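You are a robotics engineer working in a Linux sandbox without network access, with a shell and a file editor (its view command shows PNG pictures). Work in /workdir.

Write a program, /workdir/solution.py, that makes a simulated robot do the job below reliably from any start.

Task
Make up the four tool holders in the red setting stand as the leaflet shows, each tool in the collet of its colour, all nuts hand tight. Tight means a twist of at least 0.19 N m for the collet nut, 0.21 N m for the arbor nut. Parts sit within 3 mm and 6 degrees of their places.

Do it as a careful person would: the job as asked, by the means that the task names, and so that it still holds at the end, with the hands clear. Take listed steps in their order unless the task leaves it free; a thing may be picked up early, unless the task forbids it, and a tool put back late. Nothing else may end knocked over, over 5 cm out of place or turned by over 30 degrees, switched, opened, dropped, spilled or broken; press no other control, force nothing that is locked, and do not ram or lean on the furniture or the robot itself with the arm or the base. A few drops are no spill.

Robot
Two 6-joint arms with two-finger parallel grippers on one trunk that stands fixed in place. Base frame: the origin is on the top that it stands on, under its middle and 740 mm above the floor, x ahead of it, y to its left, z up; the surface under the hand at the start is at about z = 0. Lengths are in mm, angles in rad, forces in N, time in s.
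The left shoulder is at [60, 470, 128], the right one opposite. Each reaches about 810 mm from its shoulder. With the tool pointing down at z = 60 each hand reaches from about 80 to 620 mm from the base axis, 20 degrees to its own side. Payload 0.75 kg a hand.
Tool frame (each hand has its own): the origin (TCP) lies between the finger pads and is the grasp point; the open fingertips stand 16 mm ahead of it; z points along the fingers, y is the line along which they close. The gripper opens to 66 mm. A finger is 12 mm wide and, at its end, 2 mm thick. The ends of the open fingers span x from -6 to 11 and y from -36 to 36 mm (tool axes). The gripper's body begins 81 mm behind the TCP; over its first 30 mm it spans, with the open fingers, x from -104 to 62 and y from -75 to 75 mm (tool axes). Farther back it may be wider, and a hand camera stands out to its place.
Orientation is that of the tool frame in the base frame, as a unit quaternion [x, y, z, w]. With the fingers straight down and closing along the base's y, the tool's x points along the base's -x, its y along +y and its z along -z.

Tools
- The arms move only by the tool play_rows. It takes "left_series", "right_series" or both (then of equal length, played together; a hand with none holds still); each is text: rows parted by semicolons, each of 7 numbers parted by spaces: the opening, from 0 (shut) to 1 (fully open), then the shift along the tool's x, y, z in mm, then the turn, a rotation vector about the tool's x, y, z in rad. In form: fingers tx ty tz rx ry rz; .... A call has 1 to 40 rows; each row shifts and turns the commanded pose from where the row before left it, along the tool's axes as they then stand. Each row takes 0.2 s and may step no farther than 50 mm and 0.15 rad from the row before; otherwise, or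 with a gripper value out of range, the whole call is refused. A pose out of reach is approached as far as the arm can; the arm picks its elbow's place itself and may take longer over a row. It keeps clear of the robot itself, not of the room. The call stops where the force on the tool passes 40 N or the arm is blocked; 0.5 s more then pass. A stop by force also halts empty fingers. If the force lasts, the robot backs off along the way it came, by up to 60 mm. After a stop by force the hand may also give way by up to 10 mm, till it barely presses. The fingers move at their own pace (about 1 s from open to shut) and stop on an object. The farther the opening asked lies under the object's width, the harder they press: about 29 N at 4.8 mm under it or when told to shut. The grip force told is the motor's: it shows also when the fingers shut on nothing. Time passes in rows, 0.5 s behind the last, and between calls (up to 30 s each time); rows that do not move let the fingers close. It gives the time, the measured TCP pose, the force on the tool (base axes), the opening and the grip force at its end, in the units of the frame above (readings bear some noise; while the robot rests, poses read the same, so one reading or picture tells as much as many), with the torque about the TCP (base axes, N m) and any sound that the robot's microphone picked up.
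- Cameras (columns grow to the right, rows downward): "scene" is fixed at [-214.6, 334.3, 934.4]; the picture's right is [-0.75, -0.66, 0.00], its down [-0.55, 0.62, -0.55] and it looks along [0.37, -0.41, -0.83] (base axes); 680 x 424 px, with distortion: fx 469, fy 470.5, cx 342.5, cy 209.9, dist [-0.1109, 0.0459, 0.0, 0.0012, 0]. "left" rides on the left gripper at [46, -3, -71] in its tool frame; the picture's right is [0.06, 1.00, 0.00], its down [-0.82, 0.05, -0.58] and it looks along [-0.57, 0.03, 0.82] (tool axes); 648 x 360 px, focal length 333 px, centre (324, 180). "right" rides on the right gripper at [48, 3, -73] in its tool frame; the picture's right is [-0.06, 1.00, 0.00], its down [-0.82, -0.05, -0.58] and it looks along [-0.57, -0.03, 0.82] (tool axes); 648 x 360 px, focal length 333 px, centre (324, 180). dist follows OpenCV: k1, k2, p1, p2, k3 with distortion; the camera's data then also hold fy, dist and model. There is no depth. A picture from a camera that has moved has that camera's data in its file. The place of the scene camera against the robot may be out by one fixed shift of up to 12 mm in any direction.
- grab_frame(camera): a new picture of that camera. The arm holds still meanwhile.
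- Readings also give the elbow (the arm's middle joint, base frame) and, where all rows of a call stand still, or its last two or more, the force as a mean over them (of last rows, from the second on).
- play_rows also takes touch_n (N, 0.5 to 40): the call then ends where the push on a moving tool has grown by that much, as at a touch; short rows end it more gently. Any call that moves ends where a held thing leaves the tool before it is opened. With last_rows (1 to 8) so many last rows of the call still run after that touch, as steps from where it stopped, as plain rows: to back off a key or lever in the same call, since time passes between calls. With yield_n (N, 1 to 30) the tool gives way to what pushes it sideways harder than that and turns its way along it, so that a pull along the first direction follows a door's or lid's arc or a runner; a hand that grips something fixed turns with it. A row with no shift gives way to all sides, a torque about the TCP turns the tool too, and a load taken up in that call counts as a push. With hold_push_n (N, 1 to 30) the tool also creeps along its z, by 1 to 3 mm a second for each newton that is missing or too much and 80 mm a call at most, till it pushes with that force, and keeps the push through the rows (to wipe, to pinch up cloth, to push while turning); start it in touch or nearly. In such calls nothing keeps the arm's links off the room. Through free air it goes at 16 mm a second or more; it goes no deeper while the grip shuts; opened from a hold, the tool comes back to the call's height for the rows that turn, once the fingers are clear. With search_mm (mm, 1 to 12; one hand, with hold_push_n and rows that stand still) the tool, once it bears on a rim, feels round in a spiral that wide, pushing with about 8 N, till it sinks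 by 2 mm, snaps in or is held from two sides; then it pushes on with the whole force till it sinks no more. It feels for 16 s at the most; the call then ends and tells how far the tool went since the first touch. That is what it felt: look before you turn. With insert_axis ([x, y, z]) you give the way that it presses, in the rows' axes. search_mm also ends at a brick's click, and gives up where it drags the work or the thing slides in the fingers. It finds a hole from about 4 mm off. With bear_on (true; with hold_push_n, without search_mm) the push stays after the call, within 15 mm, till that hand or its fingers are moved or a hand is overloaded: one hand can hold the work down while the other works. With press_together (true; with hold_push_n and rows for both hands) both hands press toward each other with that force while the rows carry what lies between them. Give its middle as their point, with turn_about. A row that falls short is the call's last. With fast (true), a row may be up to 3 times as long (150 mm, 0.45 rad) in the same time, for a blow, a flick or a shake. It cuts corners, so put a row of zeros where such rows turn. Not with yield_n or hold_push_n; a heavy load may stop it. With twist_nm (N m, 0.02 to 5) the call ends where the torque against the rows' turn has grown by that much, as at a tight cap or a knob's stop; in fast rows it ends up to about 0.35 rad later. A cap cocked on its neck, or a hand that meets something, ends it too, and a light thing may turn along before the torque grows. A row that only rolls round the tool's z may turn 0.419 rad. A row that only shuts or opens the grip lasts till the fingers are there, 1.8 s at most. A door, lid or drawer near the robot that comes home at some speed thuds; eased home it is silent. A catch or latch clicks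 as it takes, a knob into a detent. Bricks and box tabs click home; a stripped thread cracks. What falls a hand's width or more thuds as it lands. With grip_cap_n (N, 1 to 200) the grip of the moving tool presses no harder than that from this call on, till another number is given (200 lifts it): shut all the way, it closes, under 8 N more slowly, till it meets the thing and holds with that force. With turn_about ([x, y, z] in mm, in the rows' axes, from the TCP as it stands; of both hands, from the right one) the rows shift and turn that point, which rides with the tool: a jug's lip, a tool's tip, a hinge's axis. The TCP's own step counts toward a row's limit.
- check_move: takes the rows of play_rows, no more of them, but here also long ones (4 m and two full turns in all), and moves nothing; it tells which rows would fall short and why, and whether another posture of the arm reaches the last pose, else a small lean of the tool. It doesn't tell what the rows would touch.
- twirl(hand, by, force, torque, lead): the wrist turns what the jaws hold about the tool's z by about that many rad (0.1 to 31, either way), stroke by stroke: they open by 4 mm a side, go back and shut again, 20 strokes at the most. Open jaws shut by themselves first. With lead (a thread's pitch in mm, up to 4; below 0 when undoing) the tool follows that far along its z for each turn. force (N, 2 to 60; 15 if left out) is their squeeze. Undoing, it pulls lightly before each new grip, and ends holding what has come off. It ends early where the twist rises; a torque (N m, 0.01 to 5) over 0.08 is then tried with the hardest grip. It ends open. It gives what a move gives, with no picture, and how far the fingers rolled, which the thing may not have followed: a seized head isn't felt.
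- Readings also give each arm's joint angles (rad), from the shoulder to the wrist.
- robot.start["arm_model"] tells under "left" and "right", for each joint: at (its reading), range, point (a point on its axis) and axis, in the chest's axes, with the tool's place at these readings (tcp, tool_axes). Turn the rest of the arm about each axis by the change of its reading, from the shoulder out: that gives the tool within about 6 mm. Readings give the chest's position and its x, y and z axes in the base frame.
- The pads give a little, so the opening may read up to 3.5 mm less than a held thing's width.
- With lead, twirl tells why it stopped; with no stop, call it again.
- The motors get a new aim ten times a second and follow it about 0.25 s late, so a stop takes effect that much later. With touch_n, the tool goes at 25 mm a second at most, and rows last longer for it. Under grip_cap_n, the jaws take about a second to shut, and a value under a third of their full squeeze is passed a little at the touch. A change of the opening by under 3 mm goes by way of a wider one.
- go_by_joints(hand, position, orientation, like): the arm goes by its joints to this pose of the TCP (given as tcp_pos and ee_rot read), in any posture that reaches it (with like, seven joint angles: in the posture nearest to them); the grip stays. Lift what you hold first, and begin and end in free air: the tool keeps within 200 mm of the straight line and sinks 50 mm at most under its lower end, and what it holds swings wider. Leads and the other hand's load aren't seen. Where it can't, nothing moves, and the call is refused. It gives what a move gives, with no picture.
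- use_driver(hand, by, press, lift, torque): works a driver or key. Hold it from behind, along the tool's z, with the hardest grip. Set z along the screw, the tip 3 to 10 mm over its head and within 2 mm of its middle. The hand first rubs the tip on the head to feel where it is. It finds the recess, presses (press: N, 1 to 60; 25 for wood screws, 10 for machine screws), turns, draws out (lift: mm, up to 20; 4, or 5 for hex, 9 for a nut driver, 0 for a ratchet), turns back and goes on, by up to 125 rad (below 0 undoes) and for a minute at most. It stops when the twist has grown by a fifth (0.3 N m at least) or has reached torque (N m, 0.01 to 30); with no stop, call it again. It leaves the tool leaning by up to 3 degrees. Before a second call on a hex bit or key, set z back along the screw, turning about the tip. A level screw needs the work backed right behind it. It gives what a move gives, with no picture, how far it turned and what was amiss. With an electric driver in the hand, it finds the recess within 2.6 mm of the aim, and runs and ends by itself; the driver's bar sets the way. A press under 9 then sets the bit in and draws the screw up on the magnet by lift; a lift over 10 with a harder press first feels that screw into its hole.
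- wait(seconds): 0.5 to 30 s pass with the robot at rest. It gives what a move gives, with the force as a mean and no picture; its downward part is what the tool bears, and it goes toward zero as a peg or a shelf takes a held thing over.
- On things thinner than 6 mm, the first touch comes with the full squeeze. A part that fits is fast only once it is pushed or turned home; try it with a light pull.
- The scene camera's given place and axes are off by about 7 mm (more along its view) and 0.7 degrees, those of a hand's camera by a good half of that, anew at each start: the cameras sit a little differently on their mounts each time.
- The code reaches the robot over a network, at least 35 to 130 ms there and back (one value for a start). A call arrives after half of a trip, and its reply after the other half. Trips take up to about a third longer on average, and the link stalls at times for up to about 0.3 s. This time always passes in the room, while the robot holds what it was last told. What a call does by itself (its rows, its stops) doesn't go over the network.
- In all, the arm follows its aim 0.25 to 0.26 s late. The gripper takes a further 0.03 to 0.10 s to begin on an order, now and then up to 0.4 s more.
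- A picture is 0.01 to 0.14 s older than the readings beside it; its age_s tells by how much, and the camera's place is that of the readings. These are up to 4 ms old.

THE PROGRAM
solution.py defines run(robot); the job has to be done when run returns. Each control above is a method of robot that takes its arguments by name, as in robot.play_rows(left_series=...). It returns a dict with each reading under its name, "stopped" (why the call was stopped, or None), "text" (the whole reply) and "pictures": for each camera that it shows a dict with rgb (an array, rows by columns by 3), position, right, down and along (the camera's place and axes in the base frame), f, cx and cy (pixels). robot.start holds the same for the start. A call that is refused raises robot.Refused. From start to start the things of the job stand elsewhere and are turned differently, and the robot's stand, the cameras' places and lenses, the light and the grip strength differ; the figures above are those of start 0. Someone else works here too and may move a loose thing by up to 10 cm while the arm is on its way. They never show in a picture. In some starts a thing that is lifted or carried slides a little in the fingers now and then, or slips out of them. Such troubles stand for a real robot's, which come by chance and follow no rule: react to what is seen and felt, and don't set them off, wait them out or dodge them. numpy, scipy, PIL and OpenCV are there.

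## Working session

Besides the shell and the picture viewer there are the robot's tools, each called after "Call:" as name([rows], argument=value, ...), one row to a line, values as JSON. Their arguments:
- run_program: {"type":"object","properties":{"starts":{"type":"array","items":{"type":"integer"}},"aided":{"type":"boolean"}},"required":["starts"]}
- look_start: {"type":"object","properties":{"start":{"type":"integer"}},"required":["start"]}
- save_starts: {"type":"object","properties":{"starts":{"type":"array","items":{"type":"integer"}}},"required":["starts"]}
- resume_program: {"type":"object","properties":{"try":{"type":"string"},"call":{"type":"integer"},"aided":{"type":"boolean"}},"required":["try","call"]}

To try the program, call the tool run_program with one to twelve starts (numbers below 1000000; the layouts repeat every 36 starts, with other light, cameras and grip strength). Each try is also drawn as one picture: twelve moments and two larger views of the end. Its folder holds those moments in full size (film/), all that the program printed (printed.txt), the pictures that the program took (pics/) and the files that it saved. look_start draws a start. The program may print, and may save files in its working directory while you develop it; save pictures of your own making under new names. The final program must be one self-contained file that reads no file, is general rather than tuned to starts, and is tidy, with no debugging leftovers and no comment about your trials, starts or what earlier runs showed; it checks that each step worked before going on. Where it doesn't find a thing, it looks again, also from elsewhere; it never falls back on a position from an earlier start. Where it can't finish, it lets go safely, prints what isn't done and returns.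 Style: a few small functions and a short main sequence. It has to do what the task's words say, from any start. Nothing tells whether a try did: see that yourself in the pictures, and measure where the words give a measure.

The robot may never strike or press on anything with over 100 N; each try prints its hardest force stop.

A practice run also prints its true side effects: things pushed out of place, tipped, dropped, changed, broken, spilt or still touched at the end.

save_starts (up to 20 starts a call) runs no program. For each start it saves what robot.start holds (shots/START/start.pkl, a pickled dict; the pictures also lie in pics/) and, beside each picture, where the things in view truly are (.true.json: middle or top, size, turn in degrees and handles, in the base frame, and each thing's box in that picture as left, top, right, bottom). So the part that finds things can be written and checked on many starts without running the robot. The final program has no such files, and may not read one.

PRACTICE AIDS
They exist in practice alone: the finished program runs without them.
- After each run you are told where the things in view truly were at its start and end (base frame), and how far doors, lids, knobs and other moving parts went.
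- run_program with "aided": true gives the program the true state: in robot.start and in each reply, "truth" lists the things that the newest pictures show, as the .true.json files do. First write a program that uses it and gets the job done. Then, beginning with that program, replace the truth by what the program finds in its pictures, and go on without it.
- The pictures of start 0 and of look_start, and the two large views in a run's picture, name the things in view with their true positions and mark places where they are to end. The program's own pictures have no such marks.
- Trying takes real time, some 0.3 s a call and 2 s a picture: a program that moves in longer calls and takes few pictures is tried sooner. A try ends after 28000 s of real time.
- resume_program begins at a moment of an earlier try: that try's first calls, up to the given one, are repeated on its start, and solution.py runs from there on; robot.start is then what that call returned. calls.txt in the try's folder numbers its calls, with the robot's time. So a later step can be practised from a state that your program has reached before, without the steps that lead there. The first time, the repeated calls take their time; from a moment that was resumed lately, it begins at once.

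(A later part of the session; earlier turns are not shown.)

```bash
cd /workdir; cat src/d_*.py src/e_*.py
```

```text
# ---------------------------------------------------------------- arms

UPPER_ARM, FOREARM, HAND = np.array([59.55, 0, 300.0]), 300.0, 199.9
ELBOW_SET = np.arctan2(UPPER_ARM[X], UPPER_ARM[Z])
# The joints stay in these ranges, clear of their stops, a straight elbow and a straight wrist.
JOINT_LOW = np.array([-2.2, -1.6, 0.42, -2.9, 0.2, -2.95])
JOINT_HIGH = np.array([2.2, 1.17, 2.9, 2.9, 2.14, 2.95])
# By friction each joint trails its command by so much, and by a share of its sag on top.
FRICTION, LOAD_FRICTION = np.array([0.004, 0.002, 0.007, 0.002, 0.002, 0.004]), np.array([0, 0.62, 0.15, 0, 0, 0])
STIFFNESS = np.array([43.0, 265.0, 227.0, 40.0, 37.0, 20.0])   # N m for each rad
OPEN = 66.0


def link_poses(joints):
    """Poses of the forearm and of the tool in the shoulder's frame."""
    q = np.moveaxis(joints, -1, 0)
    forearm = spin(Z, q[0]) @ spin(Y, q[1]) @ shift(UPPER_ARM) @ spin(Y, q[2])
    return forearm, forearm @ shift(FOREARM * UP) @ spin(Z, q[3]) @ spin(Y, q[4]) @ spin(Z, q[5]) @ shift(HAND * UP)


def joints_for(tool):
    """Joints for tool poses in the shoulder's frame; NaN where the wrist is out of reach."""
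    wrist = place(tool) - HAND * tool[..., :3, Z]
    out, upper = length(wrist[..., :2]), length(UPPER_ARM)
    cosine = (length(wrist) ** 2 - upper ** 2 - FOREARM ** 2) / (2 * upper * FOREARM)
    bend = np.arccos(np.where((np.abs(cosine) < 1) & (out > 90), cosine, np.nan))
    waist = np.arctan2(wrist[..., Y], wrist[..., X])
    lean = np.arctan2(out, wrist[..., Z]) - np.arctan2(FOREARM * np.sin(bend), upper + FOREARM * np.cos(bend))
    m = spin(Y, -lean - bend) @ spin(Z, -waist) @ tool
    return np.stack([waist, lean - ELBOW_SET, bend + ELBOW_SET, np.arctan2(m[..., 1, 2], m[..., 0, 2]),
                     np.arccos(np.clip(m[..., 2, 2], -1, 1)), np.arctan2(m[..., 2, 1], -m[..., 2, 0])], -1)


def sag(joints):
    """How far gravity pulls the joints beyond their commands."""
    q = np.moveaxis(joints, -1, 0)
    upper, fore = np.sin(q[1] + ELBOW_SET), np.sin(q[1] + q[2])
    pitch = np.cos(q[1] + q[2]) * np.cos(q[3]) * np.sin(q[4]) + fore * np.cos(q[4])
    return np.stack([0 * fore, 0.010 * upper + 0.009 * fore + 0.003 * pitch, 0.012 * fore + 0.004 * pitch,
                     0 * fore, 0.006 * pitch, 0 * fore], -1)


def sag_by_load(joints, middle):
    """How far each newton of a load at a point of the tool's frame pulls the joints."""
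    nudged = joints[..., None, :] + 0.001 * np.eye(7, 6)
    height = carried(link_poses(nudged)[1], middle[None])[..., 0, Z]
    return (height[..., 6:] - height[..., :6]) / STIFFNESS


def straight(start, end, step=12.0):
    """Poses from one to another along a line, the first left out."""
    twist = to_twist(inverse(start) @ end)
    count = int(max(length(twist[3:]) / step, length(twist[:3]) / 0.148)) + 1
    return start @ from_twist(np.linspace(0, 1, count + 1)[1:, None] * twist)


class Arm:
    """One arm with its gripper and camera. Poses and joints are the true ones, as far as the calibration knows them."""

    def __init__(self, robot, side):
        self.robot, self.side = robot, side
        self.sign = 1 if side == "left" else -1
        self.built_shoulder = np.add(robot.start["arm_model"][side]["point"][1], robot.start["chest position"])
        self.read(robot.start)
        picture = robot.start["pictures"][side]
        camera = shift(picture["position"])
        camera[:3, :3] = Rotation.from_matrix(np.transpose([picture["right"], picture["down"], picture["along"]])).as_matrix()
        self.built_mount = inverse(self.told) @ camera
        self.lens = Lens(picture)
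        self.set_errors(np.zeros(15))
        self.opening = OPEN
        self.held, self.in_hand, self.grip = None, None, None
        self.mishaps = np.zeros((0, 6))
        self.forget_command()

    def set_errors(self, errors):
        """Takes the joints' offsets (6), the twist of the camera on its mount (6) and the shoulder's shift (3)."""
        self.errors, self.offsets = errors, errors[:6]
        self.mount = self.built_mount @ from_twist(errors[6:12])
        self.base = shift(self.built_shoulder + errors[12:])

    def read(self, reply):
        self.angles = reply[self.side + "_joint angles"]
        self.reading = np.delete(self.angles, 2) * [-self.sign, 1, 1, -self.sign, 1, -self.sign]
        self.told = shift(reply[self.side + "_tcp_pos"])
        self.told[:3, :3] = Rotation.from_quat(reply[self.side + "_ee_rot"]).as_matrix()
        self.gap, self.torque = reply[self.side + "_finger_gap"], np.array(reply[self.side + "_ft_torque"])
        return reply

    def sag(self, joints):
        if self.held is None:
            return sag(joints)
        return sag(joints) + WEIGHTS.get(self.held.name, 0.5) * sag_by_load(joints, self.held.at(self.in_hand).centre)

    def friction(self, joints):
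        return FRICTION + LOAD_FRICTION * np.abs(self.sag(joints))

    def take(self, thing, in_hand):
        """Notes what the hand holds from now on, if anything."""
        before = self.sag(self.reading)
        self.held, self.in_hand = thing, in_hand
        self.bias = self.bias + before - self.sag(self.reading)

    def forget_command(self):
        """After a stop or a push the robot's command lies somewhere near the measured pose."""
        self.command, self.command_known, self.bias = self.reading, False, -self.sag(self.reading)

    def renew_command(self):
        """Gives the robot a known command that holds the arm where it is. This needs free air around the hand."""
        command = self.reading - self.sag(self.reading)
        goal = self.told @ inverse(link_poses(self.reading)[1]) @ link_poses(command)[1]
        with suppress(self.robot.Refused):
            self.read(self.robot.go_by_joints(hand=self.side, position=place(goal).tolist(), like=list(self.angles),
                                              orientation=Rotation.from_matrix(goal[:3, :3]).as_quat().tolist()))
            self.command, self.command_known, self.bias = command, True, -self.sag(self.reading)

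    def holds(self):
        """Whether the fingers are shut on something as wide as their grip expects."""
        return self.opening == 0 and self.grip.width - 5.5 < self.gap < self.grip.width + 3

    @property
    def load(self):
        """The held part, where it is now."""
        return self.held.at(self.tool @ self.in_hand)

    @property
    def joints(self):
        return self.reading + self.offsets

    @property
    def tool(self):
        return self.tool_at(self.joints)

    def tool_at(self, joints):
        return self.base @ link_poses(joints)[1]

    def solve(self, tool, margin=0.0):
        """Joints for tool poses; NaN where they cannot be reached with a margin."""
        joints = joints_for(inverse(self.base) @ tool)
        reading = joints - self.offsets
        return np.where(((reading > JOINT_LOW + margin) & (reading < JOINT_HIGH - margin)).all(-1)[..., None], joints, np.nan)

    def row(self, step=np.zeros(6)):
        return " ".join(f"{value:.5f}" for value in (self.opening / OPEN, *step[3:], *step[:3]))

    def rows(self, poses):
        return [self.row(step) for step in to_twist(inverse(poses[:-1]) @ poses[1:])]

    def commanded_poses(self, commands):
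        """Poses that lead through commanded joints in steps that are small enough for a row."""
        poses = [link_poses(self.command)[1]]
        for pose in link_poses(commands)[1]:
            poses.extend(straight(poses[-1], pose, 49.0))
        return np.array(poses)

    def allowed(self, poses):
        """Whether the robot finds the way through commanded poses in reach and clear of its own body."""
        rows = self.rows(poses[np.unique(np.linspace(0, len(poses) - 1, 41).astype(int))])
        try:
            return "every row is in reach" in self.robot.check_move(**{self.side + "_series": ";".join(rows)})["text"]
        except self.robot.Refused:
            return False

    def play(self, rows, **options):
        for first in range(0, len(rows), 40):
            reply = self.read(self.robot.play_rows(**{self.side + "_series": ";".join(rows[first:first + 40])}, **options))
            if reply["stopped"]:
                break
        if reply["stopped"] or "hold_push_n" in options:
            self.forget_command()
        return reply

    def commands_for(self, path):
        """Commands that take the arm through joints, leading each joint by its friction."""
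        path = np.vstack([self.joints, path]) - self.offsets
        leads = [np.clip((self.command - self.reading - self.bias) / self.friction(self.reading), -1, 1)]
        for step in np.diff(path, axis=0):
            leads.append(np.where(np.abs(step) > 0.001, np.sign(step), leads[-1]))
        return (path + self.bias + self.sag(self.reading) - self.sag(path) + leads * self.friction(path))[1:], leads[-1]

    def follow(self, path, free=True):
        """Moves through joints and tells whether it got there. In free air the joints' pull is learned anew."""
        start, (commands, lead) = self.reading, self.commands_for(path)
        poses = self.commanded_poses(commands)
        if not self.allowed(poses) or self.play(self.rows(poses))["stopped"]:
            self.mishaps = np.vstack([self.mishaps, path[-1]])
            return False
        self.command = commands[-1]
        self.bias = self.bias + self.sag(start) - self.sag(self.reading)
        lag, friction = self.command - self.reading, self.friction(self.reading)
        if free:
            moved = ((self.reading - start) * lead > 0.002) | (np.abs(self.reading - start) > 0.03)
            self.bias = np.clip(np.where(moved, (self.bias + lag - lead * friction) / 2, self.bias), lag - friction, lag + friction)
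        return np.abs(lag).max() < 0.25

    def shunned(self, joints):
        """A cost for postures near those at which something went wrong."""
        return 8 * np.exp(-(length(joints[:, None] - self.mishaps) / 0.3) ** 2).sum(1)

    def look(self):
        picture = self.robot.grab_frame(camera=self.side)["pictures"][self.side]
        return View(self, np.ascontiguousarray(picture["rgb"]), self.reading, self.gap)

    def roll(self, angle, step=0.4, **options):
        """Turns the tool about its own axis. Tells whether it was stopped."""
        count = int(abs(angle) / step) + 1
        self.command = self.command + angle * np.eye(6)[5]
        return bool(self.play([self.row(np.r_[0, 0, angle / count, 0, 0, 0])] * count, **options)["stopped"])

    def set_opening(self, opening):
        self.opening = float(np.clip(opening, 0, OPEN))
        self.play([self.row()])

    def release(self, opening):
        """Opens the fingers, once the arm neither presses nor pulls."""
        poses = self.commanded_poses((self.reading + self.bias)[None])
        self.command = self.reading + self.bias
        self.play(self.rows(poses))
        self.set_opening(opening)


# ---------------------------------------------------------------- free space and travel

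def box(low, high, step=15):
    """Points on the faces of a box."""
    points = grid(*[span(a, b, step) for a, b in zip(low, high)])
    return points[((points == low) | (points == high)).any(1)]


HAND_POINTS = np.vstack([box((-24, -75, -100), (24, 75, -80), 17),      # rail
                         box((36, -18, -92), (62, 18, -68), 18),        # camera
                         box((-118, -27, -134), (-45, 27, -98), 19),    # bracket
                         [(45 * np.cos(a), 45 * np.sin(a), z) for a in circle(8) for z in (-140, -180, -220)]])
FINGER_POINTS = np.array([(x, y, z) for z in (16, 8, 0, -10, -22, -35, -48, -60, -72) for wide in [min(1, (16 - z) / 64)]
                          for x in span(-3 - 23 * wide, 9 + 17 * wide, 14) for y in span(0, 3 + 22 * wide, 14)])


def finger_points(opening):
    finger = FINGER_POINTS + [0, opening / 2, 0]
    return np.vstack([finger, finger * [1, -1, 1]])


FOREARM_POINTS = np.array([(40 * np.cos(a), 40 * np.sin(a), z) for a in circle(6) for z in span(100, 300, 50)])


class Heights:
    """How high the table and all that stands on it rise, widened by several margins. None is kept from a given floor."""
    CELL, CORNER, SHAPE = 2.5, np.array([-300.0, -1000.0]), (500, 800)
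    MARGINS = np.array([0, 2.5, 5, 10, 15, 25])

    def __init__(self, points, floor=-np.inf):
        top = np.zeros(self.SHAPE, np.float32)
        np.maximum.at(top, self.cells(points), points[:, Z].astype(np.float32))
        top = cv2.morphologyEx(top, cv2.MORPH_CLOSE, np.ones((3, 3), np.uint8))
        ground = np.minimum(top, floor)
        top[top <= floor] = -99
        layers = [top]
        for more in np.diff(self.MARGINS):
            size = 2 * int(more / self.CELL) + 1
            layers.append(cv2.dilate(layers[-1], cv2.getStructuringElement(cv2.MORPH_ELLIPSE, (size, size))) + np.float32(more))
        self.layers = np.maximum(np.dstack(layers), ground[..., None])

    def cells(self, points):
        index = np.clip(np.round((points[..., :2] - self.CORNER) / self.CELL), 0, np.array(self.SHAPE) - 1).astype(int)
        return index[..., 0], index[..., 1]

    def top(self, points):
        return self.layers[(*self.cells(points), 0)]

    def clearance(self, points):
        """The widest margin that each set of points keeps; below zero where it touches."""
        kept = (points[..., 2:] > self.layers[self.cells(points)]).all(-2).sum(-1)
        return np.r_[-2.5, self.MARGINS][kept]

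    def hides(self, eye, points):
        """Whether something stands between the eye and each point."""
        line = points[..., None, :] + np.linspace(0.04, 0.8, 20)[:, None] * (eye - points)[..., None, :]
        return (line[..., Z] < self.top(line)).any(-1)


def disc(x, y, radius, height):
    points = grid(span(-radius, radius, 4), span(-radius, radius, 4), [height])
    return points[length(points[:, :2]) <= radius] + [x, y, 0]


def body_points(arm, joints):
    forearm, tool = link_poses(joints)
    return np.concatenate([carried(arm.base @ tool, HAND_POINTS), carried(arm.base @ forearm, FOREARM_POINTS)], 1)


def arm_clearance(arm, heights, joints, opening, load=np.zeros((0, 3))):
    """Clearance of the forearm, the hand and the points of a load (in the tool's frame) at each of the joints."""
    ahead = np.vstack([finger_points(opening), load])
    return np.concatenate([np.minimum(heights.clearance(body_points(arm, part)), heights.clearance(carried(arm.tool_at(part), ahead)))
                           for part in np.array_split(joints, len(joints) // 200 + 1)])


def foot_gap(arm, tools):
    """How far the hand stays out of the zone that the robot keeps free around the arm's own foot."""
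    points = carried(inverse(arm.base) @ tools, grid([0], [-41, 41], [-66, -33]))
    return np.hypot(np.maximum(length(points[..., :2]) - 80, 0), np.maximum(points[..., Z] + 52, 0)).min(-1) - 56


def joint_line(corners, step=0.04):
    return np.vstack([corners[:1]] + [np.linspace(a, b, int(np.abs(b - a).max() / step) + 2)[1:] for a, b in zip(corners, corners[1:])])


def paced(path, pace):
    """The joints of a path that lie a row apart; a pace of 1 is the full speed."""
    poses = link_poses(path)[1]
    steps = to_twist(inverse(poses[:-1]) @ poses[1:])
    effort = np.r_[0, np.cumsum(np.maximum(length(steps[:, :3]) / 0.13, length(steps[:, 3:]) / 43) + 1e-9)]
    marks = np.linspace(0, effort[-1], int(effort[-1] / pace) + 2)[1:]
    return np.transpose([np.interp(marks, effort, column) for column in path.T])


def raised(arm, joints, rise):
    """The same wrist, drawn up and in."""
    tool = arm.tool_at(joints)
    inward = unit((place(arm.base) - place(tool)) * [1, 1, 0])
    options = arm.solve(shift(rise * UP + np.arange(0, 200, 15)[:, None] * inward) @ tool)
    options = options[options[:, 2] > min(0.8, joints[2])]
    return options[0] if len(options) else joints


def ways(arm, goal):
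    """Yields ways to the joints as lists of corners: first the direct ones, then some roundabout ones."""
    start, rng = arm.joints, np.random.default_rng(len(arm.mishaps))
    yield [start, goal]
    for rise in (40, 90, 160):
        first, last = raised(arm, start, rise), raised(arm, goal, rise)
        yield [start, first, last, goal]
        yield [start, first, raised(arm, (first + last) / 2, rise), last, goal]
        yield [start, first, *[np.r_[joints[0], -0.5, 1.5, joints[3:]] for joints in (first, last)], last, goal]
    for _ in range(40):
        first, last = (raised(arm, joints, rng.uniform(20, 160)) for joints in (start, goal))
        middle = first + rng.uniform() * (last - first) + rng.normal([0, -0.3, -0.2, 0, 0, 0], [0.3, 0.3, 0.3, 0.4, 0.4, 0.4])
        yield [start, first, np.clip(middle, JOINT_LOW + [0.1, 0.1, 0.35, 0.1, 0.1, 0.1], JOINT_HIGH - 0.1), last, goal]


def routes(arm, heights, goal):
    """Yields paths to the joints that keep clear of everything: those with room to spare, then the tight ones."""
    load = np.zeros((0, 3)) if arm.held is None else carried(arm.in_hand, arm.held.solid.skin[::15])
    tight = []
    for corners in ways(arm, goal):
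        path = joint_line(np.array(corners))
        kept = arm_clearance(arm, heights, path, max(arm.gap, arm.opening), load)
        tool = place(arm.tool_at(path))
        away = length(tool - tool[0]), length(tool - tool[-1])
        wanted = np.minimum(25, np.minimum(kept[0] + away[0] / 5, kept[-1] + away[1] / 5))
        shortfall = np.maximum(wanted - 5 - kept, 0).sum()
        if shortfall == 0:
            yield path
        elif not np.any((kept < 0) & (wanted > 15)):
            tight.append((shortfall + 30 * np.sum(kept < 0) + len(path) / 5, path))
    yield from (path for _, path in sorted(tight, key=lambda entry: entry[0])[:5])


def travel(arm, heights, goal, pace=1.0):
    if not arm.command_known:
        arm.renew_command()
    arm.bias = -arm.sag(arm.reading)
    for path in routes(arm, heights, goal):
        path = paced(path, pace)
        if arm.allowed(arm.commanded_poses(arm.commands_for(path)[0])):
            if arm.follow(path):
                return
            raise Trouble("the %s arm was stopped on its way" % arm.side)
    arm.mishaps = np.vstack([arm.mishaps, goal])
    raise Trouble("there is no free way for the %s arm" % arm.side)


def glide(arm, goal, step=15.0, free=True):
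    """Moves the tool along a line."""
    path = arm.solve(straight(arm.tool, goal, step))
    if np.isnan(path).any() or np.abs(np.diff(np.vstack([arm.joints, path]), axis=0)).max() > 0.8:
        arm.mishaps = np.vstack([arm.mishaps, arm.joints])
        raise Trouble("the %s arm cannot reach" % arm.side)
    if not arm.follow(path, free):
        raise Trouble("the %s hand was stopped" % arm.side)


def settle(arm, goal, tolerance=1.0, point=np.zeros(3), step=15.0):
    """Brings the tool to a pose in free air, correcting till a point of its frame is in place.

    Height counts half. Returns how far off the point stays.
    """
    misses = []
    for _ in range(8):
        glide(arm, goal, step)
        misses.append(carried(arm.tool, point[None])[0] - carried(goal, point[None])[0])
        blocked = len(misses) > 2 and length(misses[-1]) > 4 and length(np.ptp(misses[-3:], axis=0)) < 2
        if blocked or length(misses[-1] * [1, 1, 0.5]) < tolerance:
            break
    dbg("settle", len(misses), misses[-1])
    return length(misses[-1] * [1, 1, 0.5])


def descend(arm):
    """Lowers the hand till it, or what it holds, rests on something."""
    for _ in range(30):
        height = arm.tool[Z, 3]
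        glide(arm, shift(-12 * UP) @ arm.tool, 6, free=False)
        if arm.tool[Z, 3] > height - 4:
            return
```

```bash
cd /workdir; cat src/f_*.py src/g_*.py
```

```text
# ---------------------------------------------------------------- the work cell

PARKED = np.array([0.0, -0.55, 1.45, 0.0, 1.75, 0.0])
TRUNK = disc(0, 0, 55, 900)


class Cell:
    """What is known of the table: the fixtures, the parts and the room that is not known to be free."""

    def __init__(self, robot):
        self.arms = [Arm(robot, "left"), Arm(robot, "right")]
        self.stations = {arm: view_stations(arm) for arm in self.arms}
        self.stand, self.board, self.sightings = None, None, []
        self.pots = [Thing("pot", POT, None) for _ in range(4)]
        self.rack_pots, self.sockets, self.slabs, self.things = [], [], [], []
        self.surveyed, self.last_seen, self.searches = False, {}, dict.fromkeys(KINDS, 0)
        self.chance = np.random.default_rng(0)

    def set_stand(self, pose):
        self.stand = pose
        for number, pot in enumerate(self.pots):
            pot.pose = None if pose is None else pose @ shift([0, (1.5 - number) * POT_PITCH, 0])

    def around(self, without=()):
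        """All solids whose place is known."""
        solids = self.pots + self.rack_pots + self.sockets + self.things
        return [thing for thing in solids if thing.pose is not None and thing not in without]

    def column(self, point, without=()):
        """The upright solids that stand over or under a point."""
        return [thing for thing in self.around(without) if thing.axis[Z] > 0.95 and length((place(thing.pose) - point)[:2]) < 12]

    def berths(self, name):
        """Places at which a part may stand in or on something."""
        others = self.sockets if name in CUTTERS else self.rack_pots if name in HOLDERS else []
        return ([place(pot.pose) + (SEATED[name] + KEY_HEIGHT * (name in HOLDERS)) * UP for pot in self.pots]
                + [place(other.pose) + RACK_POT.top * (name in HOLDERS) * UP for other in others])

    def loose(self, names):
        return [thing for thing in self.things if thing.name in names and not thing.fitted and thing.pose is not None]

    def missing(self, name):
        return KINDS[name].count - sum(thing.name == name for thing in self.things)

    def on_board(self, points):
        if self.board is None:
            return np.zeros(len(points), bool)
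        return (np.abs(carried(inverse(self.board), points)[:, :2]) < BOARD_SIZE / 2).all(1)

    def support(self, point):
        return BOARD_TOP * self.on_board(point[None])[0]

    def forget(self, thing, point):
        """Notes that a part is no longer where it was, but likely near a point."""
        self.things.remove(thing)
        self.last_seen[thing.name], self.searches[thing.name] = point, 0

    def unseen(self):
        """Points on top of the room that something unknown may take up."""
        points = grid(span(-100, 800, 4), span(-800, 800, 4), [170])
        if self.surveyed:
            points[:, Z] = max([40] + [kind.solid.top + 10 for kind in KINDS.values() if self.missing(kind.name)])
        else:
            points[points[:, X] > 450, Z] = 290
        return points

    def heights(self, without=(), cautious=False, floor=-np.inf):
        shoulders = [disc(*place(arm.base)[:2], radius, height) for arm in self.arms for radius, height in ((105, 90), (88, 170))]
        points = [TRUNK, *shoulders, *self.slabs] + ([self.unseen()] if cautious else [])
        return Heights(np.vstack(points + [thing.skin() for thing in self.around(without)]), floor)

    def parked(self, arm):
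        return np.abs(arm.joints - PARKED)[:3].max() < 0.25

    def park(self, arm):
        if not self.parked(arm):
            travel(arm, self.heights(cautious=True), np.r_[PARKED[:5], np.clip(arm.joints[5], -1.5, 1.5)])

    def move(self, arm, joints, pace=1.0):
        """Takes an arm to the joints, once the other one is parked."""
        self.park(self.arms[arm is self.arms[0]])
        travel(arm, self.heights(cautious=True), joints, pace)

    def look_from(self, arm, joints):
        self.move(arm, joints)
        return arm.look()


def view_stations(arm):
    """A spread of joints at which the arm's camera looks down on the table."""
    rng = np.random.default_rng(1)
    count = 30000
    eye = rng.uniform([0, -150, 240], [560, 750, 480], (count, 3)) * [1, arm.sign, 1]
    along = unit(np.c_[rng.normal(0, 0.5, (count, 2)), -np.ones(count)])
    joints = arm.solve(pointing(eye, along) @ spin(Z, rng.uniform(-np.pi, np.pi, count)) @ inverse(arm.mount))
    return joints[(np.abs(joints[:, 3]) < 1.3) & (np.abs(joints[:, 0]) < 1.7)][:2500]


def coverage(arm, joints, points, border=25):
    """For each of the joints, which points the camera would show, and from how far."""
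    seen = carried(inverse(arm.tool_at(joints) @ arm.mount), points)
    free = cv2.erode(arm.lens.between_fingers(arm.mount, arm.gap).astype(np.uint8), np.ones((border, border), np.uint8))
    return lookup(free, arm.lens.project(seen)) > 0, length(seen)


def free_stations(cell, arm):
    stations = cell.stations[arm]
    return stations[arm_clearance(arm, cell.heights(cautious=True), stations, OPEN) >= 25]


def effort(arm, joints):
    """Rough time that the arm needs to get to the joints."""
    return (np.abs(joints - arm.joints) * [2, 1.5, 1.5, 1.4, 1.4, 1.4]).max(-1)


def viewpoints(cell, arm, thing, elevation):
    """Joints from which an arm's camera shows a thing well, near to some elevation, and the cost of each."""
    reach, rise, bearing, roll = grid([130, 170, 230], np.radians([30, 45, 60, 80]), circle(16), circle(8)).T
    toward = -np.c_[np.cos(rise) * np.cos(bearing), np.cos(rise) * np.sin(bearing), np.sin(rise)]
    cameras = pointing(thing.centre - (reach + thing.solid.bound)[:, None] * toward, toward) @ spin(Z, roll) @ spin(X, -0.3)
    joints = arm.solve(cameras @ inverse(arm.mount), 0.05)
    cost = reach / 40 + 4 * np.abs(rise - elevation) + 3 * np.abs(toward @ thing.axis) * (abs(thing.axis[Z]) < 0.7) + np.abs(joints[:, 3])
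    reached = np.isfinite(cost)
    joints, cost, points = joints[reached], cost[reached], thing.skin()[::len(thing.solid.skin) // 40]
    if len(joints):
        heights = cell.heights([thing, *cell.column(place(thing.pose))])
        hidden = np.array([heights.hides(eye, points + 3 * UP) for eye in place(cameras[reached])])
        cost += 12 * np.mean(hidden | ~coverage(arm, joints, points)[0], axis=1) + arm.shunned(joints)
        cost += np.where(arm_clearance(arm, cell.heights(cautious=True), joints, OPEN) < 25, np.inf, 0)
    return joints[np.isfinite(cost)], cost[np.isfinite(cost)]


def look_at(cell, arms, thing, elevation, earlier=()):
    """A good view of a thing by the best placed of some arms, from another side than the earlier views."""
    options = []
    for arm in arms:
        joints, cost = viewpoints(cell, arm, thing, elevation)
        bearings = unit(place(arm.tool_at(joints) @ arm.mount) - thing.centre)
        cost += 1.5 * length(joints - arm.joints) + sum(20 * np.maximum(bearings @ unit(view.eye - thing.centre) - 0.6, 0) for view in earlier)
        options += [(cost.min(), arm, joints[cost.argmin()])] if len(cost) else []
    if not options:
        raise Trouble("no camera can get to the %s" % thing.name)
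    _, arm, joints = min(options, key=lambda option: option[0])
    arm.opening = OPEN
    return cell.look_from(arm, joints)


# ---------------------------------------------------------------- calibration on the stand

def guess_stand(view):
    """The pose of the stand that best explains the red in a view, and how well it does (0 to 1)."""
    red = view.mask("red")
    solid = np.minimum.reduce([cv2.blur(view.plan(red * view.free, height), (19, 19)) for height in (35, 55, 80)])
    options = grid(span(150, 450, 4), span(-350, 350, 4), np.radians(span(-24, 24, 3)))
    pots = options[:, None, :2] + POT_PITCH * np.arange(-1.5, 2)[:, None] * np.c_[-np.sin(options[:, 2]), np.cos(options[:, 2])][:, None]
    values = solid[plan_cells(pots)]
    score = (values.mean(1) + values.min(1)) / 2
    x, y, yaw = options[score.argmax()]
    return shift([x, y, 0]) @ spin(Z, yaw), score.max()


def aligned_to_red(view, stand, pots, most=70):
    """The stand's pose, swung about the camera till its outline covers the red in the picture."""
    expected = np.zeros((HEIGHT + 2 * most, WIDTH + 2 * most), np.float32)
    for pot in pots:
        cv2.fillConvexPoly(expected, cv2.convexHull((view.project(pot.skin()[::7]) + most).astype(np.int32)), 1)
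    match = cv2.matchTemplate(expected, (2 * view.mask("red") - 1) * view.free, cv2.TM_CCORR)
    down, right = (most - np.array(np.unravel_index(match.argmax(), match.shape))) / view.arm.lens.focal
    return view.pose @ spin(Y, right) @ spin(X, -down) @ inverse(view.pose) @ stand


def sight_stand(cell, view, guess):
    """Measures the stand from the camera and, if that worked, corrects the calibration with it."""
    pots = [pot.at(guess @ inverse(cell.stand) @ pot.pose) for pot in cell.pots]
    start = aligned_to_red(view, guess, pots)
    pots = [pot.at(start @ inverse(guess) @ pot.pose) for pot in pots]
    pose, information, share = fit_edges([view], pots, [], start, doubt_of(0.08, 25), (14, 9, 6, 4, 2.5, 2))
    if share < 0.45:
        return False
    cell.sightings.append((view.arm, view.reading, inverse(view.pose) @ pose, np.linalg.inv(information + 1e-4 * np.eye(6))))
    adjust_calibration(cell)
    return True


def adjust_calibration(cell):
    """Fits both arms' errors and the stand's place to all sightings."""
    usual = np.tile(np.r_[[0.035] * 6, [0.007] * 3, [6.0] * 3, [1.0] * 3], 2)
    groups = []
    for arm in cell.arms:
        own = [sighting[1:] for sighting in cell.sightings if sighting[0] is arm]
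        if own:
            readings, seen, doubts = map(np.array, zip(*own))
            ahead = arm.tool_at(readings + arm.offsets) @ arm.mount @ seen
            nudges = [to_twist(inverse(ahead) @ arm.tool_at(readings + arm.offsets + nudge) @ arm.mount @ seen) for nudge in 0.0007 * np.eye(6)]
            doubts = doubts + np.einsum("kni,knj->nij", nudges, nudges) + doubt_of(0.0005, 0.15)
            groups.append((arm, readings, inverse(seen), np.linalg.inv(np.linalg.cholesky(doubts))))

    def misfit(values):
        for number, arm in enumerate(cell.arms):
            arm.set_errors(values[15 * number:15 * number + 15])
        cell.set_stand(shift([*values[30:32], 0]) @ spin(Z, values[32]))
        misses = [values[:30] / usual]
        for arm, readings, unseen, whiten in groups:
            twists = to_twist(unseen @ inverse(arm.tool_at(readings + arm.offsets) @ arm.mount) @ cell.stand)
            miss = np.einsum("nij,nj->ni", whiten, twists)
            misses.append((miss / (1 + (miss ** 2).sum(1, keepdims=True) / 50) ** 0.35).ravel())
        return np.concatenate(misses)

    start = np.r_[cell.arms[0].errors, cell.arms[1].errors, place(cell.stand)[:2], np.arctan2(cell.stand[1, 0], cell.stand[0, 0])]
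    misfit(least_squares(misfit, start, x_scale=np.r_[usual, 20, 20, 0.05], max_nfev=40, ftol=1e-5).x)


def first_sight(cell, arm):
    """Finds the stand with an arm that is not calibrated yet."""
    stations, guess, known = free_stations(cell, arm), cell.stand, cell.stand
    for _ in range(10):
        if guess is None:
            wanted = grid([230, 300, 370], span(-330, 330, 30), [50])
        else:
            wanted = carried(guess, grid([-50, 50], span(-180, 180, 30), [15, 85]))
        shown, distance = coverage(arm, stations, wanted)
        steep = place(arm.tool_at(stations) @ arm.mount)[:, 2:] / distance
        best = np.argmax((shown * steep).mean(1) - distance.mean(1) / 1000 - effort(arm, stations) / 100)
        view = cell.look_from(arm, stations[best])
        stations = stations[length(stations - stations[best]) > 0.6]
        arm.lens.balance([view])
        guess, score = guess_stand(view)
        cell.set_stand(guess if known is None else known)
        if score > 0.45 and sight_stand(cell, view, guess):
            return view
        cell.set_stand(known)
        guess = guess if score > 0.3 and known is None else known
    raise Trouble("the %s camera does not find the stand" % arm.side)


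def calibrate(cell, arm, count=10):
    """Looks at the stand from postures that differ as much as possible. Returns the views."""
    views = [first_sight(cell, arm)]
    stations, tried = free_stations(cell, arm), [arm.joints]
    while len(views) < count:
        if len(tried) > 2 * count:
            raise Trouble("the %s arm cannot be calibrated" % arm.side)
        shown, distance = coverage(arm, stations, np.vstack([pot.skin()[::300] for pot in cell.pots]))
        novelty = np.min([length((stations - joints) * [2, 1.5, 1.5, 1, 1.2, 0.5]) for joints in tried], axis=0)
        worth = np.minimum(novelty, 0.5 * len(views) + 0.3) * np.minimum(shown.mean(1), 0.8) ** 2 / distance.mean(1)
        tried.append(stations[np.argmax(worth / (1 + effort(arm, stations) / 15))])
        with suppress(Trouble):
            view = cell.look_from(arm, tried[-1])
            if sight_stand(cell, view, cell.stand):
                views.append(view)
    arm.lens.balance(views)
    return views


# ---------------------------------------------------------------- survey

TABLE_MIDDLE, TABLE_REACH = np.array([340, -40]), np.array([380, 780])
TABLE_POINTS = grid(span(0, 700, 35), span(-780, 660, 35), [20])


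def well_seen(arm, joints, points, farthest=520):
    """For each of the joints, which points the camera shows from near enough and from above."""
    shown, distance = coverage(arm, joints, points, 41)
    height = place(arm.tool_at(joints) @ arm.mount)[:, 2:] - points[:, Z]
    return shown & (distance < farthest) & (height > 0.62 * distance)


def sweep(cell, arm, points, worth, least, farthest=520):
    """Yields views of the points, the most rewarding first, while any promises more than the least worth."""
    arm.opening, stations = OPEN, cell.chance.permutation(free_stations(cell, arm))[:700]
    seen = well_seen(arm, stations, points, farthest)
    while True:
        heights, gains = cell.heights(), seen @ worth / (1 + effort(arm, stations) / 12)
        best = np.argsort(-gains)[:25]
        clear = [seen[k] & ~heights.hides(place(arm.tool_at(stations[k]) @ arm.mount), points) for k in best]
        choice = np.argmax([gains[k] * (c @ worth) / (seen[k] @ worth + 1e-9) for k, c in zip(best, clear)])
        if clear[choice] @ worth < least:
            return
        worth[clear[choice]] *= 0.15
        seen[best[choice]] = False
        with suppress(Trouble):
            yield cell.look_from(arm, stations[best[choice]])


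# ---------------------------------------------------------------- finding the fixtures

BOARD_TOP = 24.0
BOARD_SIZE = np.array([260.0, 244.0])
TOOL_HOLES = np.array([[108.0, y, 8] for y in (-72, 0, 72)])
LEAFLET_LEAN, LEAFLET_WIDTH, LEAFLET_HEIGHT = np.radians(30), 420.0, 268.0


def slab(pose, low, high, top):
    return carried(pose, grid(span(low[X], high[X], 3), span(low[Y], high[Y], 3), [top]))


def printed_points(views):
    """Places of the small features that several views share beyond the stand."""
    sift, features, points = cv2.SIFT_create(600), [], [np.zeros((0, 3))]
    for view in views:
        beyond = view.on_level(np.dstack(np.indices((HEIGHT, WIDTH))[::-1]), 0)[..., X] > 420
        keys, looks = sift.detectAndCompute(cv2.cvtColor(view.rgb, cv2.COLOR_RGB2GRAY), (beyond & view.free).astype(np.uint8))
        if len(keys) < 20:
            continue
        rays, looks = view.rays(np.array([key.pt for key in keys])), unit(looks)
        for eye, other_rays, other_looks in features:
            alike = looks @ other_looks.T
            match = alike.argmax(1)
            mutual = (alike.argmax(0)[match] == np.arange(len(match))) & (alike.max(1) > 0.85)
            own, other = rays[mutual], other_rays[match[mutual]]
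            normal = np.cross(own, other)
            reach = (np.cross(eye - view.eye, other) * normal).sum(1) / (length(normal) ** 2 + 1e-12)
            meet = (np.abs(unit(normal) @ (eye - view.eye)) < 2) & (length(normal) > 0.15) & (reach > 50)
            points.append((view.eye + reach[:, None] * own)[meet])
        features.append((view.eye, rays, looks))
    return np.vstack(points)


def find_leaflet(views):
    """Points on top of the leaflet and its prop, or None."""
    points = printed_points(views)
    points = points[(np.abs(points - [580, 0, 145]) < [220, 650, 130]).all(1)]
    on_sheet, best = points[:0], None
    for yaw in np.radians(span(-30, 30, 0.5)):
        turned = carried(spin(Z, -yaw), points)
        foot = turned[:, X] - np.tan(LEAFLET_LEAN) * turned[:, Z]
        line = np.convolve(np.bincount(np.clip(foot, 0, 999).astype(int), minlength=9), np.ones(5), "same").argmax()
        if np.sum(np.abs(foot - line) < 3) > len(on_sheet):
            on_sheet, best = turned[np.abs(foot - line) < 3], spin(Z, yaw) @ shift([line, 0, 0])
    if len(on_sheet) < 40:
        return None
    across = np.sort(on_sheet[:, Y])
    first = np.argmax(np.searchsorted(across, across + LEAFLET_WIDTH - 20) - np.arange(len(across)))
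    across = across[(across >= across[first]) & (across < across[first] + LEAFLET_WIDTH - 20)]
    cover = grid(span(-4, 230, 3), span(across[-2] - LEAFLET_WIDTH + 5, across[1] + LEAFLET_WIDTH - 5, 3), [0])
    cover[:, Z] = np.clip((cover[:, X] + 4) / np.tan(LEAFLET_LEAN), 6, LEAFLET_HEIGHT)
    return carried(best, cover)


def consensus(views, images, height):
    """The mean of the views' images on a level, steep and near views counting most, and the weight behind it."""
    rows, columns = np.ogrid[:PLAN_SHAPE[0], :PLAN_SHAPE[1]]
    total, weights = 0, 1e-6
    for view, image in zip(views, images):
        below, drop = (view.eye[:2] - PLAN_CORNER) / PLAN_CELL, (view.eye[Z] - height) / PLAN_CELL
        weight = (drop ** 2 / ((rows - below[X]) ** 2 + (columns - below[Y]) ** 2 + drop ** 2)).astype(np.float32) ** 3
        total = total + view.plan(image * view.free, height) * weight
        weights = weights + view.plan(view.free, height) * weight
    return (total / weights).astype(np.float32), weights


def find_board(views):
    """The pose of the wooden board, or None."""
    wood, weight = consensus(views, (view.mask("wood") for view in views), BOARD_TOP)
    gain = ((wood - 0.35) * (weight > 0.02)).astype(np.float32)
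    best, best_score = None, 0.2 * BOARD_SIZE.prod() / PLAN_CELL ** 2
    for yaw in np.radians(span(-44, 44, 1)):
        outline = carried(spin(Z, yaw), np.array([[-1, -1, 0], [1, -1, 0], [1, 1, 0], [-1, 1, 0]]) * np.r_[BOARD_SIZE / 2, 0])
        shape = cv2.fillConvexPoly(np.zeros((181, 181), np.float32), np.round(outline[:, [Y, X]] / PLAN_CELL + 90).astype(np.int32), 1)
        score = cv2.filter2D(gain, -1, shape, borderType=cv2.BORDER_CONSTANT) * BOARD_SIZE.prod() / PLAN_CELL ** 2 / shape.sum()
        if score.max() > best_score:
            best, best_score = shift(plan_points(score == score.max(), 0)[0]) @ spin(Z, yaw), score.max()
    return best


def find_rack(views):
    """The pose of the rack of white pots, or None."""
    bright, weight = consensus(views, (np.minimum(view.hsv(view.rgb)[..., 2], 1.15) * view.mask("white") for view in views), RACK_POT.top)
    radius = np.hypot(*np.ogrid[-20:21, -20:21]) * PLAN_CELL
    bands = [((radius > low) & (radius < high)).astype(np.float32) for low, high in ((10, 15), (19, 25), (29, 35))]
    inner, rim, outer = (cv2.filter2D(bright, -1, band / band.sum()) for band in bands)
    rims = (rim - np.maximum(inner, outer)) * (weight > 0.05)
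    places = plan_points((rims > 0.1) & (rims == cv2.dilate(rims, np.ones((3, 3)))), 0)
    corners = grid([0, RACK_PITCH], [0, RACK_PITCH], [0])
    poses = (shift(places)[:, None] @ spin(Z, circle(240))).reshape(-1, 4, 4)
    scores = np.sort(rims[plan_cells(carried(poses, corners))], 1)[:, 1:].mean(1)
    return poses[scores.argmax()] @ shift([RACK_PITCH / 2, RACK_PITCH / 2, 0]) if np.any(scores > 0.12) else None
```

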